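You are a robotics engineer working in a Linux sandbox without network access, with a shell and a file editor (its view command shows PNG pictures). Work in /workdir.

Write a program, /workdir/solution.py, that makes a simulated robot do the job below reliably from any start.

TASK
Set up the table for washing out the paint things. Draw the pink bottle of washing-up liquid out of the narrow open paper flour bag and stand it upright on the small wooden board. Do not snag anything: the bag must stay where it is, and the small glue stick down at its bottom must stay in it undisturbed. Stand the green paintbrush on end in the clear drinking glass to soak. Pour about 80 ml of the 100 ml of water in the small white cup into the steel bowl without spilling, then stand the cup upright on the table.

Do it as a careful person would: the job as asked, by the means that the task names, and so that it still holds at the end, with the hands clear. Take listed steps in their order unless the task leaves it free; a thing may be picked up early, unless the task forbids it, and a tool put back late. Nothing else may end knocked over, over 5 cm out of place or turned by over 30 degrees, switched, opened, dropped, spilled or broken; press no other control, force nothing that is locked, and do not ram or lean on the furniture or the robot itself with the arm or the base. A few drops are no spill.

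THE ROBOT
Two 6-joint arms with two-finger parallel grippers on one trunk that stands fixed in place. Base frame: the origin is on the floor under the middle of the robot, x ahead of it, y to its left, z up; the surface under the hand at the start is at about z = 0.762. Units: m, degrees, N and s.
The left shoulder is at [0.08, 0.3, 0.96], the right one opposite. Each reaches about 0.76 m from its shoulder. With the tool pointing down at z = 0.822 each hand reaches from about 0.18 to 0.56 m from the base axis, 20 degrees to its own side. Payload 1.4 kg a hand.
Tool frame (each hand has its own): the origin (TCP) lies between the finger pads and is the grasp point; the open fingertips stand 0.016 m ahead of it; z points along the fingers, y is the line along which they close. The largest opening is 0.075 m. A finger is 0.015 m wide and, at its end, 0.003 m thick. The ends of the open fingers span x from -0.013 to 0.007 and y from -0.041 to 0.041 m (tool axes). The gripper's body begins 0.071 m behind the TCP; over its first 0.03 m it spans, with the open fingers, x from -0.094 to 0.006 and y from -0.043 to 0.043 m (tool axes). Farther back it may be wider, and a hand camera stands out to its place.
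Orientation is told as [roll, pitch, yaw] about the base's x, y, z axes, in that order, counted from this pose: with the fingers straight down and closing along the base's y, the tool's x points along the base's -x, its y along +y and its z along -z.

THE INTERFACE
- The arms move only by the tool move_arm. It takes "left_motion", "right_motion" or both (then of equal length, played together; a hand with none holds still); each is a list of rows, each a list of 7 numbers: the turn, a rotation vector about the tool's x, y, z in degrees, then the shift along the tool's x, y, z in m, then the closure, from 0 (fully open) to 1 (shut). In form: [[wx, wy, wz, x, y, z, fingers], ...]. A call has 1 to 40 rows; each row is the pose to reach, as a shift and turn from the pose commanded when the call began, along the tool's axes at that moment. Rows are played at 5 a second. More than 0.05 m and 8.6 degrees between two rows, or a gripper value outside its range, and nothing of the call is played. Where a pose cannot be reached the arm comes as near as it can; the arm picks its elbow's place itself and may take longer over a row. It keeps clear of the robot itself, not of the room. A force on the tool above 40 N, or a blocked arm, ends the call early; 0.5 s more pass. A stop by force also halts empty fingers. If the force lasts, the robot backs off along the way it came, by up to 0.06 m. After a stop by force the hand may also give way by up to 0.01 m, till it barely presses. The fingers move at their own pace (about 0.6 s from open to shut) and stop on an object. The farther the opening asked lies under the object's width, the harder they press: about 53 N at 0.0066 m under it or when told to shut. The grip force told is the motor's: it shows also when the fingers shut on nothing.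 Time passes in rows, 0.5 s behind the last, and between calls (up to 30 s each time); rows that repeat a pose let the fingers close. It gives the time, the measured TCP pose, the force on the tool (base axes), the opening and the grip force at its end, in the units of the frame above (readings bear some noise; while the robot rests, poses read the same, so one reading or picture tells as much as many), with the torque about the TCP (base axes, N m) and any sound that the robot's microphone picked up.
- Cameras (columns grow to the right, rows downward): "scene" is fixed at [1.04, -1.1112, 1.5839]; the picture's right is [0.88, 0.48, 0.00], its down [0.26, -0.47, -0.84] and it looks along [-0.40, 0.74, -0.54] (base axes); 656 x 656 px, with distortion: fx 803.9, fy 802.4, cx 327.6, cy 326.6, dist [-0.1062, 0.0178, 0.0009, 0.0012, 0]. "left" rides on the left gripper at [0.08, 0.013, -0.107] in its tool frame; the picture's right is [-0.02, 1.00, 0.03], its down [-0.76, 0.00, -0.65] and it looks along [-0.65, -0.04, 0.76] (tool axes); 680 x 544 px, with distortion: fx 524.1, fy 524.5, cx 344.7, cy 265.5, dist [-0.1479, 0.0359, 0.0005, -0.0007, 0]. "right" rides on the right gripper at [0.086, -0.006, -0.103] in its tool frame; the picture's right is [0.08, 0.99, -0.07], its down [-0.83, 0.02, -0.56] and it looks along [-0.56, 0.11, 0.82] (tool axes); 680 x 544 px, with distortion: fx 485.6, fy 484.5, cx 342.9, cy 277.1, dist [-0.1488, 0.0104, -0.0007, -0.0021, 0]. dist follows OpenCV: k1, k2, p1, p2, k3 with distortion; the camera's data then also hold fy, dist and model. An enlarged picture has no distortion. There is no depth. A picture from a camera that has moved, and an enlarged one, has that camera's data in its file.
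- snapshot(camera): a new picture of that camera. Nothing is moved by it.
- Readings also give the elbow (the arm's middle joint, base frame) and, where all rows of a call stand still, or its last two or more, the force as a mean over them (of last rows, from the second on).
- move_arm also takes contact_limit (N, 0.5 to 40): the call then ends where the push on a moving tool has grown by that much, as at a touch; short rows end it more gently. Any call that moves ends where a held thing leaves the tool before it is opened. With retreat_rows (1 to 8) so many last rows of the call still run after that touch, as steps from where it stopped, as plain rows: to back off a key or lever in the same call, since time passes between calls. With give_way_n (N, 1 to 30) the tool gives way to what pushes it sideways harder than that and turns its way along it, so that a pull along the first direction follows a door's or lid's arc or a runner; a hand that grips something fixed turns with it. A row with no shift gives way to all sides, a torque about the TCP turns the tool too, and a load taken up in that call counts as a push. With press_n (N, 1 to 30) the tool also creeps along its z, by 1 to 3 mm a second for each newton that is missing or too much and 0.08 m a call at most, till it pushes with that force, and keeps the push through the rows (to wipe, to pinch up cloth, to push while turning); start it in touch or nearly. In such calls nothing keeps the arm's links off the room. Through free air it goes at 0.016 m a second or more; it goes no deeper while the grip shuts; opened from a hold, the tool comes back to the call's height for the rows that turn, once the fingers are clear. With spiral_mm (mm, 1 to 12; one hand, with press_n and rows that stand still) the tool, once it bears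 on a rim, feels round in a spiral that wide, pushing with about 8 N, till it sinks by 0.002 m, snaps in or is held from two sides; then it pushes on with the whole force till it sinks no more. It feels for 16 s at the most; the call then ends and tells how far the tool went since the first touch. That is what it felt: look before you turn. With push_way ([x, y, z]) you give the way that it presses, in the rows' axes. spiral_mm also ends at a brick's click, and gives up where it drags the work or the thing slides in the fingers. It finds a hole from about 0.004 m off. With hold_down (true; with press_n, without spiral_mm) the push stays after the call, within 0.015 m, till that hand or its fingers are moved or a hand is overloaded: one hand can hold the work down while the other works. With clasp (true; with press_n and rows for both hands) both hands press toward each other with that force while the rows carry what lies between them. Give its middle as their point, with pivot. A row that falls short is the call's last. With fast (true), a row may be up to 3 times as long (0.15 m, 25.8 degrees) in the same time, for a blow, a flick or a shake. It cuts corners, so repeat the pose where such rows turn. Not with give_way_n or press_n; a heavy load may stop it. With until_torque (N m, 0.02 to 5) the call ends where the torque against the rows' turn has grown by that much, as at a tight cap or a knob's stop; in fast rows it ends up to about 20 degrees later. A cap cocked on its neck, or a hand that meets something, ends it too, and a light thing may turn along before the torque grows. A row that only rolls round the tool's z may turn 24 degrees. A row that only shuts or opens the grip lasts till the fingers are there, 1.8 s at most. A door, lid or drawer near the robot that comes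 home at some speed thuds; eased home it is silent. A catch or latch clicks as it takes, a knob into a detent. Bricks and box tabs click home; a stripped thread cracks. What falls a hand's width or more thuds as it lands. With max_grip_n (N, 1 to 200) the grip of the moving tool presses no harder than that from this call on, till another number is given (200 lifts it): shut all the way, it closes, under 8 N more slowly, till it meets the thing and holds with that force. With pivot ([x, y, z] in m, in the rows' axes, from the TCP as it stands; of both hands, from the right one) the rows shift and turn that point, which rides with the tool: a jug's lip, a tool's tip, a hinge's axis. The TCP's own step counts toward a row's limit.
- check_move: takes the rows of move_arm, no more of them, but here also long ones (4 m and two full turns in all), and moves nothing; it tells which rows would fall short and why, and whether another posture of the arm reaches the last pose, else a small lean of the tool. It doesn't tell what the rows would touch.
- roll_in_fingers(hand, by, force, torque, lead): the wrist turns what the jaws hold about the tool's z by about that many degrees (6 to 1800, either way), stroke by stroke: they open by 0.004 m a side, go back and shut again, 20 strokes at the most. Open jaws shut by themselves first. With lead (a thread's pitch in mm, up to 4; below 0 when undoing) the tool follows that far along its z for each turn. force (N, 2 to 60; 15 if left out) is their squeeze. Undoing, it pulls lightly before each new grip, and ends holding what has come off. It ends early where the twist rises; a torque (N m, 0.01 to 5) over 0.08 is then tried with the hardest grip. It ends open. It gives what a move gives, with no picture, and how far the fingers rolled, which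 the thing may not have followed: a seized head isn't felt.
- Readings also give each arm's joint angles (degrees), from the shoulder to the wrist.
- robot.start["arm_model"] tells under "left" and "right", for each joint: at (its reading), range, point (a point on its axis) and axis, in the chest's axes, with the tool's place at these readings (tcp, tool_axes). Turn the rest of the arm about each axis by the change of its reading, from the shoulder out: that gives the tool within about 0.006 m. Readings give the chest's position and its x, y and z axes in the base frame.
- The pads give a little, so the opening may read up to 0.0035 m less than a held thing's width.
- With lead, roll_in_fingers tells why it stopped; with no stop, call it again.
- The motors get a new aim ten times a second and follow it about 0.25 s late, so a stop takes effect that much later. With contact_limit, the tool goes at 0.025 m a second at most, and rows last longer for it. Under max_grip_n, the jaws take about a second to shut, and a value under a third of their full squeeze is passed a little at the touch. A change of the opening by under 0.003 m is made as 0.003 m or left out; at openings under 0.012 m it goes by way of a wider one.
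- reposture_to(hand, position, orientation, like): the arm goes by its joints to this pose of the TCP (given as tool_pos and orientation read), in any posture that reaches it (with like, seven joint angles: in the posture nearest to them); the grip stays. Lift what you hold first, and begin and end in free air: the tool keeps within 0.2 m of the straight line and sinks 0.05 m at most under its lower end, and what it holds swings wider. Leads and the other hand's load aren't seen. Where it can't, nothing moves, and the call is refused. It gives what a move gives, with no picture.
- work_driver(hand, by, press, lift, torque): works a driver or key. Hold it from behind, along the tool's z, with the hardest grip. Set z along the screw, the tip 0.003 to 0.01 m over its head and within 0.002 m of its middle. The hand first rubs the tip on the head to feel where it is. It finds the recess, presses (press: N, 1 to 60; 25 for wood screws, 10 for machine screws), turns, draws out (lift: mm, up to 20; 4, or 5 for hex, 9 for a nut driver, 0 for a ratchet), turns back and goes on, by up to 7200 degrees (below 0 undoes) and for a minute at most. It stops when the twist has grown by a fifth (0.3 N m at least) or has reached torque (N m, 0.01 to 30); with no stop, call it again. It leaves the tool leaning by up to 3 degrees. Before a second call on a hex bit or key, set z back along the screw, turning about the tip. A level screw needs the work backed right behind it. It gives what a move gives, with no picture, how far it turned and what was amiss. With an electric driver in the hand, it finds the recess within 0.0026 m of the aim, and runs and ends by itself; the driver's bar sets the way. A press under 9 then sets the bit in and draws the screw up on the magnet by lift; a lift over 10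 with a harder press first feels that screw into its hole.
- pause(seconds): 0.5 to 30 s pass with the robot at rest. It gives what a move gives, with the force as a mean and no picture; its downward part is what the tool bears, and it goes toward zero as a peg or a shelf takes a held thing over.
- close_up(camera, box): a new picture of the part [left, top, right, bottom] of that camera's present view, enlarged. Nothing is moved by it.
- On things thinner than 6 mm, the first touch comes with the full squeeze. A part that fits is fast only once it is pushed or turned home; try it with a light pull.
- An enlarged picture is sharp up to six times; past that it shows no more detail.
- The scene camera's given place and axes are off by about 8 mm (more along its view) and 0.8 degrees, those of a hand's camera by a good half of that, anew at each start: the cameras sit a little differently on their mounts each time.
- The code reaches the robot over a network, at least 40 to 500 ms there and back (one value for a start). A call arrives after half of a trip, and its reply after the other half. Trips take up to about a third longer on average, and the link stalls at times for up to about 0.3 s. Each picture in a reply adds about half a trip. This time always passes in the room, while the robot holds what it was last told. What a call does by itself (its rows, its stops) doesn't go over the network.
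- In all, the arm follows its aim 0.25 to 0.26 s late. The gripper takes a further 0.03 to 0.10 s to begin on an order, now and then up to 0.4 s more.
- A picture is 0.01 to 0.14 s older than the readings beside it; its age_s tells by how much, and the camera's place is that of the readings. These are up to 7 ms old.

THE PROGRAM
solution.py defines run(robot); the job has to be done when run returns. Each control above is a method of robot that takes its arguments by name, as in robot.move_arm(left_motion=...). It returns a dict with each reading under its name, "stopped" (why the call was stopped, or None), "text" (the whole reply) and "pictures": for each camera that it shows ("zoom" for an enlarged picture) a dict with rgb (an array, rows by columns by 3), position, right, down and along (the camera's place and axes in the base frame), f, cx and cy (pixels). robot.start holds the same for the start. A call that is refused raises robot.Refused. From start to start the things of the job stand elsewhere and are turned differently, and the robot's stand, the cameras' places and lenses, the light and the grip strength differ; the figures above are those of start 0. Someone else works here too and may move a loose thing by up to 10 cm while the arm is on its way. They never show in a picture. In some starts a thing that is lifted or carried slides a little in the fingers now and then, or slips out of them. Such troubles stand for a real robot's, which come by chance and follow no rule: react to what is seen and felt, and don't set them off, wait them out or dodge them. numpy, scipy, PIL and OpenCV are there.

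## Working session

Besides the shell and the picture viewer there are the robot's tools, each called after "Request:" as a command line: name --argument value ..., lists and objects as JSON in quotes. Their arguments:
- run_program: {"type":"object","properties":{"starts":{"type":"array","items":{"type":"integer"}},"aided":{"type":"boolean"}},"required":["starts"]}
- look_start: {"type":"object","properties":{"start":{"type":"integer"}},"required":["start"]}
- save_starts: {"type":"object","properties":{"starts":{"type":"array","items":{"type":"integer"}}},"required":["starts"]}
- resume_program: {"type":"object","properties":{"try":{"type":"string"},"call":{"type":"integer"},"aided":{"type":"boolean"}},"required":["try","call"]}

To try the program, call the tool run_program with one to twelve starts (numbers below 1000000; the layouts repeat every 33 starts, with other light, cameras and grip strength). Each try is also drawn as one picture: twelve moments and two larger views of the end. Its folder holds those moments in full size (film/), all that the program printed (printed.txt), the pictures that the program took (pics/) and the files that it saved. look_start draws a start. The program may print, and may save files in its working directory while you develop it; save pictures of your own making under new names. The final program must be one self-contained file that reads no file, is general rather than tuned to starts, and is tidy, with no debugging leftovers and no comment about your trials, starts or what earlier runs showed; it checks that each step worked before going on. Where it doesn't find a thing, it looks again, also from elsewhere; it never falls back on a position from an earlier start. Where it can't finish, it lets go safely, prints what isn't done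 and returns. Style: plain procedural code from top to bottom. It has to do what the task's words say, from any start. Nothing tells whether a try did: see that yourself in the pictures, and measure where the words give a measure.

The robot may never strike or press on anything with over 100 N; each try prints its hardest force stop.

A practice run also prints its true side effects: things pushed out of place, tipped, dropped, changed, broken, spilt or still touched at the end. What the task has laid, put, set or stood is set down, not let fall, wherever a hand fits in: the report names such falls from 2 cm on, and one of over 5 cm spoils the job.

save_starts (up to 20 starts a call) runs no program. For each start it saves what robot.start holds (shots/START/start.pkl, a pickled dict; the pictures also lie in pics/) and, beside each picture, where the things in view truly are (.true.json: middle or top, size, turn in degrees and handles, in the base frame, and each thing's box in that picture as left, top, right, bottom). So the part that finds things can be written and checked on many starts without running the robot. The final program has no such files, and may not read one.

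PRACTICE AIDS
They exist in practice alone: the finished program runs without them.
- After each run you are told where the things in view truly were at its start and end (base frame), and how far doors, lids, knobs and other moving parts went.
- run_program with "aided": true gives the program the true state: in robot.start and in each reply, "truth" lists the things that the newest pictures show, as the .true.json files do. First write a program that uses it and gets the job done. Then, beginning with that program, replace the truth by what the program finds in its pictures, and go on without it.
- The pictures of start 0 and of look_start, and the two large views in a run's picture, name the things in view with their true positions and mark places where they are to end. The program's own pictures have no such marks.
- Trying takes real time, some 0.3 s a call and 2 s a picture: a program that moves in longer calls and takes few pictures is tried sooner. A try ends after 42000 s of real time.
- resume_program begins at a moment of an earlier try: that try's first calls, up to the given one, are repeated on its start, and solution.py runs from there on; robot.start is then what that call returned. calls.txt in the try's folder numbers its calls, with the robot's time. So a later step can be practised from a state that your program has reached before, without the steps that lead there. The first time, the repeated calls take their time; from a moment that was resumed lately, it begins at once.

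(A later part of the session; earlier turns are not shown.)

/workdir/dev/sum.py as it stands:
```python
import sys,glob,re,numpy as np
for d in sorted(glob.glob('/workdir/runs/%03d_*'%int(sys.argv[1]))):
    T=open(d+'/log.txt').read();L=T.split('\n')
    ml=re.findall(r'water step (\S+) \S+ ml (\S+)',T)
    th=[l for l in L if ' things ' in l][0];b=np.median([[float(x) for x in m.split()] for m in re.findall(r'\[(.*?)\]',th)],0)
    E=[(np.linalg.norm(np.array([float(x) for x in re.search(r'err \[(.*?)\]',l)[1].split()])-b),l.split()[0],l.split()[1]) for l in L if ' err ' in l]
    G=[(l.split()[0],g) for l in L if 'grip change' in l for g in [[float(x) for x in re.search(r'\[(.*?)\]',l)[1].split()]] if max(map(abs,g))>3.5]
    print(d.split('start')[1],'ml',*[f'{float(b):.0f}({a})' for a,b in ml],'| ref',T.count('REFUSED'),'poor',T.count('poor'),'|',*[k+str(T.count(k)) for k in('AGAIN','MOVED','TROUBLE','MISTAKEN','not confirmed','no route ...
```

Request:
run_program --starts '[95,29,62,128,161,132]' --aided true

```text
start 95: the program ran to its end; ended at 301 s after 165 calls; force stops 0; side effects: spilled 6 ml or g; something was spilt; picture: runs/020_start95/film.png
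truly, at the start (base frame, m): washing-up liquid middle [0.635, 0.021, 0.884], turned -85.0 degrees; breakfast board middle [0.63, 0.195, 0.774], turned -84.0 degrees; paintbrush middle [0.452, -0.129, 0.775], turned 28.0 degrees; paint cup middle [0.567, -0.435, 0.799], turned 19.0 degrees; steel bowl middle [0.831, -0.317, 0.815], turned 50.0 degrees; bag of flour middle [0.637, 0.006, 0.862], turned -85.0 degrees; glass middle [0.747, -0.056, 0.817], turned -61.0 degrees
truly, at the end (base frame, m): washing-up liquid middle [0.635, 0.021, 0.884], turned -85.0 degrees; breakfast board middle [0.63, 0.195, 0.774], turned -84.0 degrees; paintbrush middle [0.452, -0.129, 0.775], turned 28.0 degrees; glass top [0.747, -0.056, 0.777], turned -61.0 degrees; paint cup middle [0.57, -0.433, 0.799], turned 33.0 degrees; steel bowl middle [0.831, -0.317, 0.815], turned 50.0 degrees; wall table top [1.636, -0.057, 0.768], turned -81.0 degrees
Trouble: the cup can't be brought to its place in this grip.

start 29: the program ran to its end; ended at 218 s after 121 calls; force stops 0; side effects: spilled 6 ml or g; something was spilt; picture: runs/020_start29/film.png
truly, at the start (base frame, m): washing-up liquid middle [0.635, 0.021, 0.884], turned -85.0 degrees; breakfast board middle [0.63, 0.195, 0.774], turned -84.0 degrees; paintbrush middle [0.452, -0.129, 0.775], turned 28.0 degrees; glass top [0.747, -0.056, 0.777], turned -61.0 degrees; paint cup middle [0.567, -0.435, 0.799], turned 19.0 degrees; steel bowl middle [0.831, -0.317, 0.815], turned 50.0 degrees; bag of flour middle [0.637, 0.006, 0.862], turned -85.0 degrees; glass middle [0.747, -0.056, 0.817], turned -61.0 degrees
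truly, at the end (base frame, m): washing-up liquid middle [0.635, 0.021, 0.884], turned -85.0 degrees; breakfast board middle [0.63, 0.195, 0.774], turned -84.0 degrees; paintbrush middle [0.452, -0.129, 0.775], turned 28.0 degrees; glass top [0.747, -0.056, 0.777], turned -61.0 degrees; paint cup middle [0.571, -0.432, 0.799], turned 5.0 degrees; steel bowl middle [0.831, -0.317, 0.815], turned 50.0 degrees; wall table top [1.636, -0.057, 0.768], turned -81.0 degrees

start 62: the program ran to its end; ended at 277 s after 175 calls; force stops 0; side effects: spilled 14 ml or g; something was spilt; picture: runs/020_start62/film.png
truly, at the start (base frame, m): washing-up liquid middle [0.635, 0.021, 0.884], turned -85.0 degrees; breakfast board middle [0.63, 0.195, 0.774], turned -84.0 degrees; paintbrush middle [0.452, -0.129, 0.775], turned 28.0 degrees; paint cup middle [0.567, -0.435, 0.799], turned 19.0 degrees; steel bowl middle [0.831, -0.317, 0.815], turned 50.0 degrees; bag of flour middle [0.637, 0.006, 0.862], turned -85.0 degrees; glass middle [0.747, -0.056, 0.817], turned -61.0 degrees
truly, at the end (base frame, m): washing-up liquid middle [0.635, 0.021, 0.884], turned -85.0 degrees; breakfast board middle [0.63, 0.195, 0.774], turned -84.0 degrees; paintbrush middle [0.452, -0.129, 0.775], turned 28.0 degrees; glass top [0.747, -0.056, 0.777], turned -61.0 degrees; paint cup middle [0.553, -0.451, 0.799], turned -30.0 degrees; steel bowl middle [0.831, -0.317, 0.815], turned 50.0 degrees; wall table top [1.636, -0.057, 0.768], turned -81.0 degrees
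Trouble: the right arm was stopped (stopped in row 5 (right hand): the held thing left the tool; the commanded pose is now the measured one).

start 128: the program ran to its end; ended at 329 s after 219 calls; force stops 0; side effects: spilled 36 ml or g; something was spilt; picture: runs/020_start128/film.png
truly, at the start (base frame, m): washing-up liquid middle [0.635, 0.021, 0.884], turned -85.0 degrees; breakfast board middle [0.63, 0.195, 0.774], turned -84.0 degrees; paintbrush middle [0.452, -0.129, 0.775], turned 28.0 degrees; paint cup middle [0.567, -0.435, 0.799], turned 19.0 degrees; steel bowl middle [0.831, -0.317, 0.815], turned 50.0 degrees; bag of flour middle [0.637, 0.006, 0.862], turned -85.0 degrees; glass middle [0.747, -0.056, 0.817], turned -61.0 degrees
truly, at the end (base frame, m): washing-up liquid middle [0.635, 0.021, 0.884], turned -85.0 degrees; breakfast board middle [0.63, 0.195, 0.774], turned -84.0 degrees; paintbrush middle [0.452, -0.129, 0.775], turned 28.0 degrees; glass top [0.747, -0.056, 0.777], turned -61.0 degrees; paint cup middle [0.646, -0.396, 0.799], turned 18.0 degrees; steel bowl middle [0.831, -0.317, 0.815], turned 50.0 degrees; wall table top [1.636, -0.057, 0.768], turned -81.0 degrees
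Trouble: the cup can't be brought to its place in this grip.
Trouble: the right arm was stopped (stopped in row 10 (right hand): the held thing left the tool; the commanded pose is now the measured one).

start 161: the program ran to its end; ended at 199 s after 129 calls; force stops 0; side effects: none; picture: runs/020_start161/film.png
truly, at the start (base frame, m): washing-up liquid middle [0.635, 0.021, 0.884], turned -85.0 degrees; breakfast board middle [0.63, 0.195, 0.774], turned -84.0 degrees; paintbrush middle [0.452, -0.129, 0.775], turned 28.0 degrees; glass top [0.747, -0.056, 0.777], turned -61.0 degrees; paint cup middle [0.567, -0.435, 0.799], turned 19.0 degrees; steel bowl middle [0.831, -0.317, 0.815], turned 50.0 degrees; bag of flour middle [0.637, 0.006, 0.862], turned -85.0 degrees; glass middle [0.747, -0.056, 0.817], turned -61.0 degrees
truly, at the end (base frame, m): washing-up liquid middle [0.635, 0.021, 0.884], turned -85.0 degrees; breakfast board middle [0.63, 0.195, 0.774], turned -84.0 degrees; paintbrush middle [0.452, -0.129, 0.775], turned 28.0 degrees; glass top [0.747, -0.056, 0.777], turned -61.0 degrees; paint cup middle [0.57, -0.435, 0.799], turned -32.0 degrees; steel bowl middle [0.831, -0.317, 0.815], turned 50.0 degrees; wall table top [1.636, -0.057, 0.768], turned -81.0 degrees

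start 132: the program ran to its end; ended at 172 s after 116 calls; force stops 0; side effects: none; picture: runs/020_start132/film.png
truly, at the start (base frame, m): washing-up liquid middle [0.626, 0.025, 0.878], turned -85.0 degrees; breakfast board middle [0.724, 0.238, 0.768], turned -26.0 degrees; paintbrush middle [0.442, -0.113, 0.769], turned -154.0 degrees; glass top [0.419, -0.296, 0.771], turned 50.0 degrees; paint cup middle [0.652, -0.131, 0.792], turned -92.0 degrees; steel bowl middle [0.794, -0.268, 0.808], turned -100.0 degrees; glass middle [0.419, -0.296, 0.81], turned 50.0 degrees; bag of flour middle [0.628, 0.01, 0.856], turned -85.0 degrees
truly, at the end (base frame, m): washing-up liquid middle [0.626, 0.025, 0.878], turned -85.0 degrees; breakfast board middle [0.724, 0.238, 0.768], turned -26.0 degrees; paintbrush middle [0.442, -0.113, 0.769], turned -154.0 degrees; glass top [0.419, -0.296, 0.771], turned 50.0 degrees; paint cup middle [0.651, -0.133, 0.792], turned -153.0 degrees; steel bowl middle [0.794, -0.268, 0.808], turned -100.0 degrees; wall table top [1.603, 0.216, 0.762], turned -81.0 degrees; glass middle [0.419, -0.296, 0.81], turned 50.0 degrees
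```

```bash
cd /workdir && python3 dev/sum.py 20; grep -H "pour psi\|plan cup\|TROUBLE" runs/020*/log.txt | sed 's/runs.//;s/.log.txt:/ /;s/  */ /g;s/pour //'
```

```text
128 ml 99(0.21) 99(0.20) 66(0.23) 19(0.20) | ref 0 poor 0 | TROUBLE2 | err 256:grip:6 280:grip:6 | slides
132 ml 99(0.23) 18(0.19) | ref 0 poor 0 | | err 160:down:4 84:grip:2 | slides
161 ml 99(0.21) 19(0.20) | ref 2 poor 0 | | err 167:grip:2 140:grip:2 | slides
29 ml 99(0.20) 18(0.17) | ref 0 poor 0 | | err 146:grip:6 126:grip:6 | slides
62 ml 98(0.18) 88(0.19) 18(0.18) | ref 1 poor 0 | TROUBLE1 | err 214:grip:4 191:grip:4 | slides
95 ml 99(0.18) 99(0.18) 19(0.18) | ref 0 poor 1 | TROUBLE1 | err 258:poured:4 85:at:3 | slides
020_start128 40 plan cup right 18.25 direct [ -6.7 42.2 113.4 -34.5 119.7 16. ]
020_start128 78 TROUBLE pour_water the cup can't be brought to its place in this grip
020_start128 116 plan cup right 17.66 direct [-16.8 39.9 120.8 -46.7 84.5 -2.7]
020_start128 166 TROUBLE pour_water the right arm was stopped (stopped in row 10 (right hand): the held thing left the tool; the commanded pose is now the measured one)
020_start128 202 plan cup right 18.14 direct [ -5.6 49.7 99. -33.4 105.7 6.9]
020_start128 258 psi 67 lip [-83.7 -8. 168.6] 130.18 grip [-10.3 5.6 56.4] pitch 23
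020_start132 46 plan cup right 9.39 direct [ 7. 57.8 75.6 0.6 53.3 -29.2]
020_start132 100 psi 59 lip [-69.1 -9.6 164.3] 137.07 grip [ 1.1 -11.3 37.3] pitch 30
020_start161 46 plan cup right 19.83 direct [-28.4 47.3 97. -10.1 36.2 -37.6]
020_start161 112 psi -65 lip [-84.8 10.1 156.3] 118.37 grip [-7.6 -7. 55.8] pitch 24
020_start29 54 plan cup right 18.97 direct [-20.2 41.1 115.9 -37.6 69.3 -11.2]
020_start29 131 psi 67 lip [-85.1 -3.9 153.5] 120.36 grip [-12.2 -0.9 48.2] pitch 26
020_start62 48 plan cup right 16.25 direct [-13. 40.4 121.8 -49.2 96. 2.2]
020_start62 93 TROUBLE pour_water the right arm was stopped (stopped in row 5 (right hand): the held thing left the tool; the commanded pose is now the measured one)
020_start62 133 plan cup right 16.45 direct [-29.6 43.5 109.6 -28.5 43.1 -26.3]
020_start62 194 psi -69 lip [-73.6 9.5 169.2] 129.07 grip [-14.5 -2.9 52.3] pitch 22
020_start95 52 plan cup right 19.10 direct [-12.5 40.9 115.3 -34.2 98.2 4.7]
020_start95 95 TROUBLE pour_water the cup can't be brought to its place in this grip
020_start95 144 plan cup right 19.56 direct [-10.9 40.6 115.8 -37.4 103.9 7.2]
020_start95 219 psi -68 lip [-84.8 10.3 153.4] 122.42 grip [-10.1 6.5 48.4] pitch 27
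```

```bash
cd /workdir && ./lg 20_62 70 100; ./lg 20_128 60 170; ./lg 19_84 255 340; for r in 16_47 16_52 17_63; do ./lg $r 1 75 | tail -4 | cut -c1-110; done; ./lg 11_51 230 400 | cut -c1-130
```

```text
 81 at grip off [-0.7 0.4 -1.6 -0. 0.3 0. ] gap 74.9 #27 err [-1.6 0.6 -0.4] tilt 0 0
 88 extra weight 0.11
 93 !! ['stopped in row 5 (right hand): the held thing left the tool; the commanded pose is now the measured one']
 93 TROUBLE pour_water the right arm was stopped (stopped in row 5 (right hand): the held thing left the tool; the commanded pose is now the measured one)
 69 at grip off [ 0.1 -0.7 0. -0. 0.1 -0. ] gap 74.9 #25 err [-2.4 -1.1 0.2] tilt 0 0
 75 extra weight 0.17
 78 lifted off [-0.4 -1. 0.1 0. 0.1 0.1] gap 64.7 #26 err [-1.3 -1.8 0.4] tilt 1 1
 78 grip change [ 0.2 -0.4 0.1] off [-0.4 -1. 0.1 0. 0.1 0.1] gap 64.7 #29 err [-1.8 -1.6 0.4] tilt 1 1
 78 TROUBLE pour_water the cup can't be brought to its place in this grip
 78 grip change [0.1 0.2 0.2] off [-0.4 -1. 0.1 0. 0.1 0.1] gap 64.7 #34 err [-1.7 -1.7 0.5] tilt 1 1
102 down off [ 1.2 -0.1 1.8 -0.1 -0.7 0.2] gap 64.5 #35 err [-2.3 -0.8 0.3] tilt 0 0
110 == pour_water
112 level picture 37
112 water step 0.20 43.75 ml 99.15
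116 plan cup right 17.66 direct [-16.8 39.9 120.8 -46.7 84.5 -2.7]
145 at grip off [ 0.7 0.5 -1.3 0.3 0.1 -0.1] gap 74.6 #47 err [-2.5 -1.6 0.8] tilt 0 0
151 extra weight 0.26
155 lifted off [ 0.8 0.1 1.9 -0.1 -0.4 0. ] gap 66.8 #48 err [-2.1 -1.4 1.1] tilt 1 1
155 grip change [0.8 0. 0.2] off [ 0.8 0.1 1.9 -0.1 -0.4 0. ] gap 66.8 #51 err [-2.4 -1.2 0.3] tilt 1 0
166 !! ['stopped in row 10 (right hand): the held thing left the tool; the commanded pose is now the measured one']
166 TROUBLE pour_water the right arm was stopped (stopped in row 10 (right hand): the held thing left the tool; the commanded pose is now the measured one)
260 at grip off [-0.4 1. 0.2 0.2 -0.2 -0.1] gap 74.9 #88 err [-2.2 -2.1 0.3] tilt 0 0
265 extra weight -0.27
271 lifted off [ -5.3 -1.2 -12.5 -0.4 1.7 -0. ] gap 67.2 #89 err [ 1.3 -1.4 23.8] tilt 3 2
271 grip change [15. 9.3 1.4] off [ -5.3 -1.2 -12.5 -0.4 1.7 -0. ] gap 67.2 #92 err [-0. -0.3 6. ] tilt 3 3
285 grip change [ 4.9 -0.2 -0.7] off [-0.7 -1. 2.2 0.1 -0.1 0. ] gap 66.5 #98 err [-1.6 -0.2 1. ] tilt 2 1
287 pour psi -30 lip [ 3. 0.9 107.6] 79.51 grip [ 1.6 -2.5 59.6] pitch 34
292 grip change [ 0.2 -0.2 -0.3] off [ 0.3 -0.6 -0.3 0.2 0.4 0.1] gap 66.5 #102 err [-2.5 -0.1 0.5] tilt 17 18
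300 grip change [0.1 0. 0.1] off [ 0.2 -1. -0.8 -0.5 0.1 -0. ] gap 66.5 #106 err [-2.1 -0.8 -0.1] tilt 39 40
308 grip change [ 0.2 -0.3 -0.8] off [ 1.2 -1.1 -0.6 -0.4 -0.2 -0. ] gap 66.5 #110 err [-2.6 -0.7 0.4] tilt 58 58
312 grip change [0. 0.3 0. ] off [ 2.4 -1.6 -0.7 -0.6 -0.6 -0.2] gap 66.5 #114 err [-1.5 -0.5 1.1] tilt 66 66
318 poured 66.6 off [-1. -1.8 -1.3 -0.6 0.3 -0. ] gap 66.5 #115 err [-1.9 0.2 1.1] tilt 67 66
330 grip change [-0.4 0.8 1.2] off [-1.5 0. -2.5 -0. 0.7 0.1] gap 66.5 #118 err [-1.6 -0.5 1.3] tilt 1 2
 56 at grip off [ 0.6 -0. -0.8 0.1 -0. -0.1] gap 75.0 #32 err [-1.2 7.5 2.2] tilt 0 0 bag [0.512, 0.044, 0.847
 64 extra weight 0.42
 68 !! ['stopped in row 5 (left hand): the held thing left the tool; the commanded pose is now the measured on
 68 TROUBLE bottle_onto_board the left arm was stopped (stopped in row 5 (left hand): the held thing left the 
 38 plan bottle right 1.99 direct [ 28.7 28.4 104.7 -27.6 90.3 0.5]
 61 at grip off [-0.2 0.5 0.5 0.1 0.1 0.1] gap 75.0 #27 err [-9.4 -1.2 3. ] tilt 0 0 bag [0.587, -0.033, 0.855
 70 !! ['stopped in row 4 (right hand): the held thing left the tool; the commanded pose is now the measured o
 70 TROUBLE bottle_onto_board the right arm was stopped (stopped in row 4 (right hand): the held thing left th
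 39 plan bottle left 2.16 direct [ 2.9 12.9 130. -38.8 89.3 -0.1]
 61 at grip off [ 0.3 0.5 -0.3 -0. 0.1 0.1] gap 75.0 #29 err [ 0.5 -5.8 2.1] tilt 0 0 bag [0.55, 0.262, 0.852]
 70 !! ['stopped in row 4 (left hand): the held thing left the tool; the commanded pose is now the measured on
 70 TROUBLE bottle_onto_board the left arm was stopped (stopped in row 4 (left hand): the held thing left the 
233 at grip off [-0.3 -0.2 -0.5 0. 0.1 0.1] gap 75.0 #78 err [-5.5 -5.6 -1.5] tilt 0 0
238 extra weight 0.26
241 lifted off [-0.3 0.3 0.2 -0. 0.3 0.3] gap 66.0 #79 err [-6.2 -4.5 -0.5] tilt 0 0
241 grip change [-0.4 0.9 0.5] off [-0.3 0.3 0.2 -0. 0.3 0.3] gap 66.0 #82 err [-5.2 -5. -0.9] tilt 0 0
248 !! ['heard: thud', 'stopped in row 9 (right hand): the held thing left the tool; the commanded pose is now the measured one']
248 TROUBLE pour_water the right arm was stopped (stopped in row 9 (right hand): the held thing left the tool; the commanded pose 
278 things bag [-5 -6 -2] bowl [-7 -5 -1] board [-4 -6 -1] bottle [-3 -6 -1] brush [-6 -4 -1] glass [-5 -4 -2] cup [-6 -6 -2]
278 == pour_water
283 level picture 94
283 water step 0.17 34.75 ml 74.82
290 plan cup right 2.59 direct [ 16.4 65. 59. 9.7 120.5 25.4]
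315 at grip off [-1.4 -0.7 -0.3 -0.3 0.4 0. ] gap 75.0 #104 err [-6. -5.5 -1.5] tilt 0 0
320 extra weight -0.32
326 lifted off [-0.3 -0.6 -1.2 0.2 -0.1 -0.1] gap 61.6 #105 err [-5.3 -4.5 -1.4] tilt 1 0
326 grip change [-0.6 0.2 0.2] off [-0.3 -0.6 -1.2 0.2 -0.1 -0.1] gap 61.6 #108 err [-5. -4.9 -1.1] tilt 1 0
337 grip change [-0.3 1. -5.2] off [-2.3 -0.4 -1.3 0. 0.6 -0.4] gap 61.4 #114 err [-5.7 -3.5 -1.2] tilt 6 5
337 AGAIN True bowl [ 0. -0. 0.1]
342 grip change [ 5.5 0.4 -0.3] off [-1.8 -0.1 -0.2 -0.1 0.1 0.1] gap 61.4 #119 err [-9.2 -5.1 -6. ] tilt 1 0
345 pour psi 27 lip [ 1.9 4.6 97.6] 78.61 grip [ 0.6 -0.7 42.8] pitch 41
348 grip change [-4.9 -2.3 -0.8] off [-2.2 -0.5 -1.3 -0.1 0.4 0.1] gap 61.4 #122 err [-7.1 -4.1 0. ] tilt 18 18
357 grip change [-0.5 1.6 0.6] off [-0.6 1.1 -0.3 -0.1 0.1 -0.1] gap 61.4 #125 err [-6.4 -4.2 -1. ] tilt 40 41
364 grip change [-0.2 0.2 0.1] off [ 1. 1.3 0.9 0.1 -0.3 0.2] gap 61.4 #128 err [-5.2 -4.1 -0.8] tilt 59 59
372 poured 66.6 off [ 2. -0.7 1.2 0.1 -0.2 0.1] gap 61.4 #129 err [-4.7 -3.7 -0.8] tilt 66 66
384 grip change [16.6 1.2 -0.5] off [ 0.3 -2.9 0.4 -0.4 0.4 -0.4] gap 61.4 #131 err [-14.8 -8.7 -14.2] tilt 0 0
```

```bash
cd /workdir; ls; wc -l src/*.py; cat build.sh; cat dev/cuponly.py; cat dev/dbg.py
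```

```text
__pycache__
build.sh
dev
lg
mont.py
old
pics
pv.py
runs
shots
solution.py
src
start0
tab.py
v
  180 src/a_geom.py
  281 src/b_vision.py
  209 src/c_know.py
  154 src/d_room.py
  152 src/e_look.py
  158 src/f_move.py
  144 src/g_find.py
  256 src/h_plan.py
  249 src/i_steps.py
  204 src/j_job.py
 1987 total
cd /workdir; cat src/*.py dev/dbg.py $@ > solution.py; python3 -m py_compile solution.py && wc -l solution.py
STEPS=STEPS[2:]

import pickle as _pk, time as _time
_OUT=[];_LOG=[];_MOV=[];_FIT=[];_TR={}
_NM={"washing-up liquid":'bottle',"breakfast board":'board',"paintbrush":'brush',"glass":'glass',"paint cup":'cup',"steel bowl":'bowl',"bag of flour":'bag'}
np.set_printoptions(precision=1,suppress=True,linewidth=200)
_T=[0.]
def log(*a):
    _OUT.append('%3.0f '%_T[0]+' '.join(('%.2f'%x if isinstance(x,float) else ' '.join(str(x).split()) if isinstance(x,np.ndarray) else str(x)) for x in a));open('log.txt','w').write('\n'.join(_OUT)+'\n')
def log_move(w,a,reply,n):
    _T[0]=reply['time'];hand=a['name']
    _MOV.append(dict(hand=hand,t=reply['time'],n=n,order=a['order'].copy(),read=a['read'].copy(),goal=a['goal'].copy(),q=a['q'].copy(),way=a['way'].copy(),weight=a['weight'],hook=np.array(a['hook']),gap=a['gap'],force=reply[hand+'_force'],told=a['told'],drag=a['drag'].copy()))
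    odd=[l for l in reply['text'].split('\n') if not l.startswith(('left_','right_','chest','time')) and 'joints allow' not in l]
    if odd: log('  !!',odd)
def truths(r): return {_NM.get(t['name'],t['name']):t for t in r.get('truth') or [] if 'centre' in t}
def log_start(w): _TR.update(truths(w['robot'].start))
def log_pic(w,cam,r):
    p=dict(list(r['pictures'].values())[0],camera=cam);p['rgb']=cv2.imencode('.jpg',p['rgb'][...,::-1],[cv2.IMWRITE_JPEG_QUALITY,97,cv2.IMWRITE_JPEG_SAMPLING_FACTOR,cv2.IMWRITE_JPEG_SAMPLING_FACTOR_444])[1];_TR.update(truths(r))
    _LOG.append(dict(cam=cam,pic=p,truth=truths(r),t=_T[0],w=_pk.dumps({k:v for k,v in w.items() if k not in("robot","lenses","certainty","legs")})))
def log_fit(w,p,n,f):
    if not f: log('    .',len(_LOG)-1,p['camera'],n,'none');return
    view,at,wt=f['dbg'];W=240;im=np.clip(view['rgb'],0,255).astype(np.uint8);s=W/im.shape[0];im=cv2.resize(im,(W,W),interpolation=cv2.INTER_AREA)
    for a,k in zip(at,wt): cv2.circle(im,tuple(int(v) for v in np.round(((a+.5)*s-.5)*8)),5,(0,255,255) if k>.5 else (255,0,0),-1,cv2.LINE_AA,3)
    _FIT.append(dict(i=len(_LOG)-1,n=n,cam=p['camera'],found=f['found'],im=cv2.imencode('.jpg',im)[1]))
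    if f['found']<=GOOD_FIT: log('    .',len(_LOG)-1,p['camera'],n,'poor',float(f['found']))
_add=add_sighting
def add_sighting(w,p,n,f):
    ok=_add(w,p,n,f)
    if n!='fingers': _FIT[-1].update(ok=ok,misfit=f['misfit'])
    log('    .',len(_LOG)-1,p['camera'],n,float(f['found']),'misfit %.0f'%f['misfit'],'' if ok else 'REFUSED');return ok
_MID=dict(bottle=.1125,board=.006,brush=0,glass=.048,cup=.03,bowl=.046,bag=.094)
def _err(w,n): return 1000*(carried(thing_pose(w,n),[[0,0,_MID[n]]])[0]-_TR[n]['centre']) if n in _TR else 1000*thing_pose(w,n)[:3,3]
def log_things(w): log('things',*[x for n in w['things'] for x in (n,np.round(_err(w,n)).astype(int))])
def log_state(w,a,n,tag):
    o=[]
    if _TR:
        take_picture(w,'scene',middle_of(w,n),.2)
        if n in _LOG[-1]['truth']: o=['#%d'%(len(_LOG)-1),'err',_err(w,n),'tilt',_TR[n]['tilt'],'%.0f'%(np.arccos(min(thing_pose(w,n)[2,2],1))/DEG)]+(['bag',_TR['bag']['centre'],_TR['bag']['tilt']] if n=='bottle' and 'bag' in _TR else [])
    log('  ',tag,'off',difference(tool_at(a,a['goal']),tool_of(a))/np.repeat([1e-3,DEG],3),'gap %.1f'%(1000*a['gap']),*o)
def log_save(w):
    log('end; pictures',len(_LOG),'moves',len(_MOV),'cpu',_time.process_time())
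    _pk.dump(dict(pics=_LOG,moves=_MOV,fits=_FIT,lenses=w['lenses']),open('log.pkl','wb'))
def log_pour(w,arm,c):
    d=-c[-1][2,:3]*[1,1,0];lip=carried(c,[unit(d)*CUP_TOP+UP*.06])[:,0]-thing_pose(w,'bowl')[:3,3];g=inverse(load_of(w,arm)[1])
    log('  pour psi %.0f'%(((heading(d)-heading(g[:3,2]))/DEG+180)%360-180),'lip',lip[1]*1000,lip[-1,2]*1000,'grip',g[:3,3]*1000,'pitch %.0f'%(np.arcsin(-g[2,2])/DEG))
_run=run;_W=[];_ls=log_start
def log_start(w): _W.append(w);_ls(w)
_print=print
def print(s):
    if not s.startswith('Done'): _print(s[:150])
def run(robot):
    try: _run(robot)
    except Exception:
        import traceback;log(traceback.format_exc());_print('CRASH')
    log_save(_W[0])
```

```bash
cd /workdir; cat src/h_plan.py
```

```text
# ---------------------------------------------------------------- choosing how to do things

# A way to do something follows from a row of numbers between 0 and 1, its knobs; the best row is bred from random ones.
# A way is made of legs: the tool poses that an arm passes, what it carries there and what it is meant to come close to.
GRIP_WIDTH = {"bottle": 2 * COLLAR_RADIUS, "brush": 2 * BRUSH_RADIUS, "cup": 0.065}
OPENING = {"bottle": WIDEST_GAP, "brush": 0.04, "cup": WIDEST_GAP}
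FULL_TILT = 69 * DEG
UNFIT = 50.0

# Points that the water may pass, in the axes of the cup's lip, for several tilts and speeds.
STREAM = np.array([xyz(speed * np.sqrt(fall / 4.9), 0, -fall) @ turn(1, tilt * DEG) for tilt in (28, 45, 70)
                   for speed in (0.0, 0.25) for fall in (0.005, 0.015, 0.03, 0.05, 0.08, 0.11)])


def between(knobs, low, high):
    return low + (high - low) * next(knobs)


def lack(have, enough, least):
    """The cost of having less room than is enough; it soon passes UNFIT for less than the least."""
    share = np.maximum(enough - have, 0) / (enough - least)
    return 1.5 * share + 5 * UNFIT * np.maximum(share - 1, 0)


def leg(arm, tools, near=(), load=None, gap=WIDEST_GAP):
    return {"arm": arm, "tools": np.stack(tools, 1), "near": near, "load": load, "gap": GRIP_WIDTH[load[0]] if load else gap}


def backed_off(tools, by):
    return shifted(tools, -by * tools[..., :3, 2] + 0.2 * by * UP)


def facing(arm, knobs, frames, held):
    """The poses of a held thing, turned about the vertical so that the hand points more or less away from its shoulder."""
    wanted = heading(frames[..., :3, 3] - arm["shoulder"]) + between(knobs, -130, 130) * DEG
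    return pose(turn(2, wanted - heading((frames @ inverse(held))[..., :3, 2])) @ frames[..., :3, :3], frames[..., :3, 3])


def in_bag(w):
    """Whether the bottle stands in the bag."""
    return "bag" in w["things"] and length((thing_pose(w, "bag") - thing_pose(w, "bottle"))[:2, 3]) < 0.045


def swivelled(held, angle):
    """A bottle's pose in the tool after the hand has pitched up: past what the pads' friction bears, it swings down."""
    return pose(turn(1, np.maximum(angle - 7.5 * DEG, 0))) @ held


def taking_legs(w, arm, knobs, name, frames):
    """Ways to take a resting thing: their legs, their costs, and the thing's poses in the tool."""
    at = frames[..., :3, 3]
    aside = between(knobs, -100, 100) * DEG
    azimuth = heading(at - arm["shoulder"]) + aside
    rise, swivel = 0.04 * UP, 0.0
    if name == "bottle":
        pitch = between(knobs, -3, 40) * DEG
        grip = pose(pointing(azimuth, pitch), at + COLLAR_HEIGHT * UP)
        cost = 2 * abs(aside) + abs(pitch - 15 * DEG)
        if in_bag(w):
            swivel, strain = np.maximum(between(knobs, -15, 30), 0) * DEG, np.maximum(between(knobs, -0.5, 1), 0)[:, None]
            inward = unit((thing_pose(w, "bag")[:3, 3] - at) * [1, 1, 0])
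            rise = (2 * BAG_HALF[2] + 0.02 - 0.014 * strain) * UP + (0.006 + 0.014 * strain) * inward
            rise += 0.004 * strain * unit(arm["shoulder"] - at)
            cost += 6 * swivel + strain[:, 0]
    elif name == "cup":
        pitch, height = between(knobs, 22, 70) * DEG, between(knobs, 0.027, 0.056)
        short = np.maximum(between(knobs, -0.006, 0.011), 0)
        grip = pose(turn(2, azimuth), at) @ pose(pointing(0, pitch), xyz(-short, 0, height))
        cost = 0.3 * abs(aside) + abs(pitch - 35 * DEG) + 30 * abs(height - 0.038) + (short / 0.007) ** 2
    else:
        tilt, roll, along = between(knobs, -35, 35) * DEG, between(knobs, -25, 25) * DEG, between(knobs, -0.075, -0.03)
        axes = turn(0, roll) @ turn(2, np.pi * (aside > 0)) @ turn(1, tilt) @ turn(0, np.pi)
        tips = carried(pose(axes), [[x, y, 0.016] for x in (0.006, -0.01) for y in (-0.008, 0.008)])[..., 2].min(1)
        grip = frames @ pose(axes, xyz(along, 0, -BRUSH_RADIUS - tips))
        cost = abs(tilt) + 4 * abs(roll) + 15 * abs(along + 0.045)
    lifted = shifted(grip, rise) @ pose(turn(1, -swivel))
    held = swivelled(inverse(grip) @ frames, swivel)
    gap = 0.016 if name == "brush" else WIDEST_GAP
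    return [leg(arm, [backed_off(grip, 0.075), grip], [name], gap=gap), leg(arm, [lifted], [name], (name, held))], cost, held


def sliding_legs(w, arm, knobs):
    """Ways to pinch the side wall of a cup that is all but out of reach, above the water, and slide the cup nearer."""
    frame = thing_pose(w, "cup")
    away = turn(2, heading(frame[:3, 3] - arm["shoulder"]))
    short, dip, pitch = between(knobs, 0.004, 0.032), between(knobs, 0.006, 0.011), between(knobs, 15, 45) * DEG
    at = xyz(-short, np.sign(between(knobs, -1, 1)) * (0.0325 - 0.2 * short), CUP_HEIGHT + 0.005 + 0.016 * np.sin(pitch) - dip)
    grip = pose(away @ turn(2, between(knobs, -30, 30) * DEG), frame[:3, 3]) @ pose(pointing(0, pitch), at)
    pull = xyz(between(knobs, -0.1, -0.02), between(knobs, -0.06, 0.06), 0)
    there, held = shifted(grip, pull @ away.T), inverse(grip) @ frame
    legs = [leg(arm, [backed_off(shifted(grip, 0.035 * UP), 0.02), grip], ["cup"]),
            leg(arm, [(grip + there) / 2, there], ["cup"], ("cup", held)),
            leg(arm, [there, backed_off(shifted(there, 0.02 * UP), 0.05)], ["cup"])]
    cramped = np.maximum(0.065 - elbow_room(w, (there @ held)[:, :3, 3], "cup"), 0)
    return legs, 400 * (short - dip) + 30 * (pull[:, 0] + cramped) + 10 * abs(pull[:, 1]) + 7


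def setting_legs(arm, name, held, frames, near=()):
    """The legs to set a held thing down at these poses."""
    down = frames @ inverse(held)
    return [leg(arm, [shifted(down, 0.04 * UP), down], [name, *near], (name, held)),
            leg(arm, [down, backed_off(down, 0.07)], [name], gap=OPENING[name])]


def board_legs(w, arm, knobs, held):
    off = xyz(between(knobs, -0.01, 0.01), between(knobs, -0.035, 0.035), 2 * BOARD_HALF[2])
    frames = facing(arm, knobs, thing_pose(w, "board") @ pose(at=off), held)
    return setting_legs(arm, "bottle", held, frames, ["board"]), 20 * length(off[:, :2] * [2, 1])


def glass_legs(w, arm, knobs, held):
    """The brush goes straight down into the glass, bristles first, and is then leaned toward the rim, away from the hand."""
    tip = thing_pose(w, "glass")[:3, 3] + GLASS_FLOOR * UP
    upright = facing(arm, knobs, pose(turn(1, np.pi / 2), tip), held)[:, :3, :3]
    from_tip = pose(at=[-BRUSH_HALF, 0, 0]) @ inverse(held)
    down = pose(upright, tip + 0.004 * UP) @ from_tip
    lean, aside = between(knobs, 3, 14) * DEG, between(knobs, -np.pi, np.pi)
    toward = heading(down[:, :3, 2]) + aside
    leaning = pose(turn(2, toward) @ turn(1, lean) @ turn(2, -toward) @ upright, tip) @ from_tip
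    legs = [leg(arm, [shifted(down, 0.11 * UP)], ["brush"], ("brush", held)),
            leg(arm, [down, leaning], ["brush"], gap=GRIP_WIDTH["brush"]),
            leg(arm, [leaning, backed_off(leaning, 0.09)], ["brush"])]
    return legs, 4 * (14 * DEG - lean) + 0.2 * abs(aside)


def pouring_legs(w, arm, knobs, held):
    """The cup comes in where the hand's camera sees it over the bowl's rim. It turns about a lip from which no water runs over the hand."""
    bowl = thing_pose(w, "bowl")[:3, 3]
    away = turn(2, heading(bowl - arm["shoulder"]))
    aside = between(knobs, -85, 85) * DEG
    off = xyz(between(knobs, -0.085, 0.05), between(knobs, -0.05, 0.05), between(knobs, 0.06, 0.17))
    drop, back = between(knobs, -0.04, 0.08), np.maximum(between(knobs, -0.05, 0.1), 0)
    lip = held @ pose(turn(2, heading(inverse(held)[..., :3, 2]) + aside)) @ pose(at=[CUP_TOP, 0, CUP_HEIGHT])
    level = facing(arm, knobs, pose(at=bowl + off @ away.T), lip)
    tools = [shifted(level, xyz(-back * (share == 0), 0, (1 - share) * drop) @ away.T)
             @ pose(turn(1, share * FULL_TILT)) @ inverse(lip) for share in np.linspace(0, 1, 5)]
    rise = np.maximum(bowl[2] + BOWL_HEIGHT + 0.02 - (tools[0] @ arm["seat"])[:, 2, 3], 0.01)
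    dry = gripper_distance(carried(lip, STREAM), GRIP_WIDTH["cup"]).min(-1)
    farthest = length((carried(level, [[0, 0, 0], [0.025, 0, 0]]) - bowl)[..., :2]).max(1)
    cost = (farthest / 0.04) ** 2 + lack(BOWL_TOP - farthest, 0.035, 0.024) + 16 * off[:, 2] + 8 * abs(drop) + 5 * back
    legs = [leg(arm, part, ["cup"], ("cup", held)) for part in ([shifted(tools[0], xyz(0, 0, rise))], tools)]
    return legs, cost + 2 * lack(dry - 0.02 * abs(aside) * (dry < 0.005), 0.016, 0.008)


def using_legs(w, arm, knobs, name, held):
    return {"bottle": board_legs, "brush": glass_legs, "cup": pouring_legs}[name](w, arm, knobs, held)


def free_places(w, knobs, name, near):
    """Resting poses between a point and the other things, where there is sure to be table, and what each costs."""
    corners = np.array([thing_pose(w, other)[:3, 3] for other in w["things"] if other != name])
    shares = np.stack([next(knobs) ** 6 + 1e-9 for _ in corners], 1)
    places = near + next(knobs)[:, None] * (shares @ corners / shares.sum(1, keepdims=True) - near)
    places[:, 2] = table_height(w) + resting_height(w, name, places)
    cost = 3 * length((places - near)[:, :2]) + 30 * np.maximum(0.065 - elbow_room(w, places, name), 0)
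    return pose(turn(2, between(knobs, -np.pi, np.pi)), places), cost


def rated(w, legs, cost, to_beat):
    """Add to each way's cost for cramped postures, long moves and little room. It is over UNFIT where a way won't do."""
    postures = [joints_for(part["arm"], part["tools"]) for part in legs]
    whole = np.concatenate(postures, 1)
    moves = abs(np.diff(whole, axis=1)).max(2).sum(1) + abs(whole[:, 0] - legs[0]["arm"]["goal"]).max(1)
    rooms = np.concatenate([room_at(part["arm"], part["tools"]) for part in legs], 1)
    cost = cost + 0.2 * moves + 0.3 * abs(whole[..., 4] - np.pi / 2).max(1) ** 2
    cost += 3 * np.maximum(12 * DEG - rooms, 0).sum(1) + lack(rooms.min(1), 12 * DEG, 3 * DEG)
    some = np.argsort(np.maximum(cost, to_beat), kind="stable")[:len(cost) // 6]
    total = np.full(len(cost), np.inf)
    total[some] = cost[some]
    for part, q in zip(legs, postures):
        load = part["load"] and (part["load"][0], np.broadcast_to(part["load"][1], (len(q), 4, 4))[some, None])
        q = np.linspace(q[some, 0], q[some, 1], 3, axis=1) if q.shape[1] == 2 else q[some]
        total[some] += lack(clearance(w, part["arm"], q, part["near"], load, part["gap"]).min(1), 0.02, 0.005)
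    return total


def breed(w, make):
    """Breed a cheap way. make(knobs) gives the legs and costs of as many ways as there are rows of knobs."""
    dice, size = w["dice"], (600, 32)
    rows, parents, costs = dice.random((5000, 32)), np.zeros((0, 32)), np.zeros(0)
    for generation in range(40):
        parents, costs = np.vstack([parents, rows]), np.r_[costs, rated(w, *make(iter(rows.T)), costs.max(initial=0))]
        best = np.argsort(costs)[:max(200 // (generation + 1), 25)]
        parents, costs = parents[best], costs[best]
        if costs[-1] < 1.03 * costs[0]:
            break
        mother, father, stranger = dice.choice(parents, (3, size[0]))
        changes = dice.normal(size=size) * (dice.random(size) < 0.25) * 0.3 * 0.02 ** dice.random((size[0], 1))
        rows = np.clip(mother + changes + dice.random((size[0], 1)) ** 2 * (father - stranger), 0, 1)
    legs = make(iter(parents[:1].T))[0]
    w["legs"] = [dict(part, arm=part["arm"]["name"]) for part in legs]  #DBG
    return {"arm": legs[0]["arm"], "cost": costs[0], "tools": [part["tools"][0] for part in legs]}


def best_way(w, make):
    """The best of several breeds, where the first only just does or only just fails."""
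    ways = [breed(w, make)]
    for good_enough in (6, 8, 12, 20, 25, 30):
        if good_enough < min(way["cost"] for way in ways) < 4 * UNFIT:
            ways.append(breed(w, make))
    return min(ways, key=lambda way: way["cost"])


def plan_taking(w, name):
    """The best way to take a thing and use it; or, where there is none, to move it first to where there is one."""
    def direct(arm, knobs, frames):
        legs, cost, held = taking_legs(w, arm, knobs, name, frames)
        more, more_cost = using_legs(w, arm, knobs, name, held)
        return legs + more, cost + more_cost

    def relayed(first, second, knobs):
        legs, cost, held = taking_legs(w, first, knobs, name, here)
        there, place_cost = free_places(w, knobs, name, here[:3, 3])
        more, more_cost = direct(second, knobs, there)
        there = there if name == "brush" else facing(first, knobs, there, held)
        return legs + setting_legs(first, name, held, there) + more, cost + place_cost + 2 * more_cost

    here = thing_pose(w, name)
    distance = {arm["name"]: length((here[:3, 3] - arm["shoulder"])[:2]) for arm in w["arms"].values()}
    arms = [arm for arm in free_arms(w, here[:3, 3]) if distance[arm["name"]] < 0.8]
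    plans = [dict(best_way(w, lambda knobs: direct(arm, knobs, here)), kind="direct") for arm in arms]
    if all(plan["cost"] > UNFIT for plan in plans):
        plans = [dict(best_way(w, lambda knobs: relayed(first, second, knobs)), kind="relay")
                 for first in arms for second in w["arms"].values()]
    if all(plan["cost"] > UNFIT for plan in plans) and name == "cup":
        plans = [dict(best_way(w, lambda knobs: sliding_legs(w, arm, knobs)), kind="slide")
                 for arm in arms if distance[arm["name"]] > 0.62]
    if all(plan["cost"] > UNFIT for plan in plans):
        raise RuntimeError(f"no way was found to take and use the {name}")
    return min(plans, key=lambda plan: plan["cost"])


def plan_using(w, arm):
    """The best way to use what a hand holds, as it now sits in the fingers."""
    plan = best_way(w, lambda knobs: using_legs(w, arm, knobs, *load_of(w, arm)))
    if plan["cost"] > UNFIT:
        raise RuntimeError(f"the {load_of(w, arm)[0]} can't be brought to its place in this grip")
    return plan["tools"]


def plan_setting(w, arm, near):
    """The best way to set what a hand holds on the table near a point. A cup may touch down with its far edge first."""
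    def make(knobs):
        frames, cost = free_places(w, knobs, name, near)
        frames = frames if name == "brush" else facing(arm, knobs, frames, held)
        lean = np.maximum(between(knobs, -10, 14), 0) * DEG * (name == "cup")
        edge = pose(turn(2, heading(inverse(held)[:3, 2]))) @ pose(at=[CUP_FOOT, 0, 0])
        return setting_legs(arm, name, held, frames @ edge @ pose(turn(1, lean)) @ inverse(edge)), 5 * cost + 25 * lean

    name, held = load_of(w, arm)
    plan = best_way(w, make)
    if plan["cost"] > 3 * UNFIT:
        raise RuntimeError(f"there is no place to set the {name} down")
    return plan["tools"]
```

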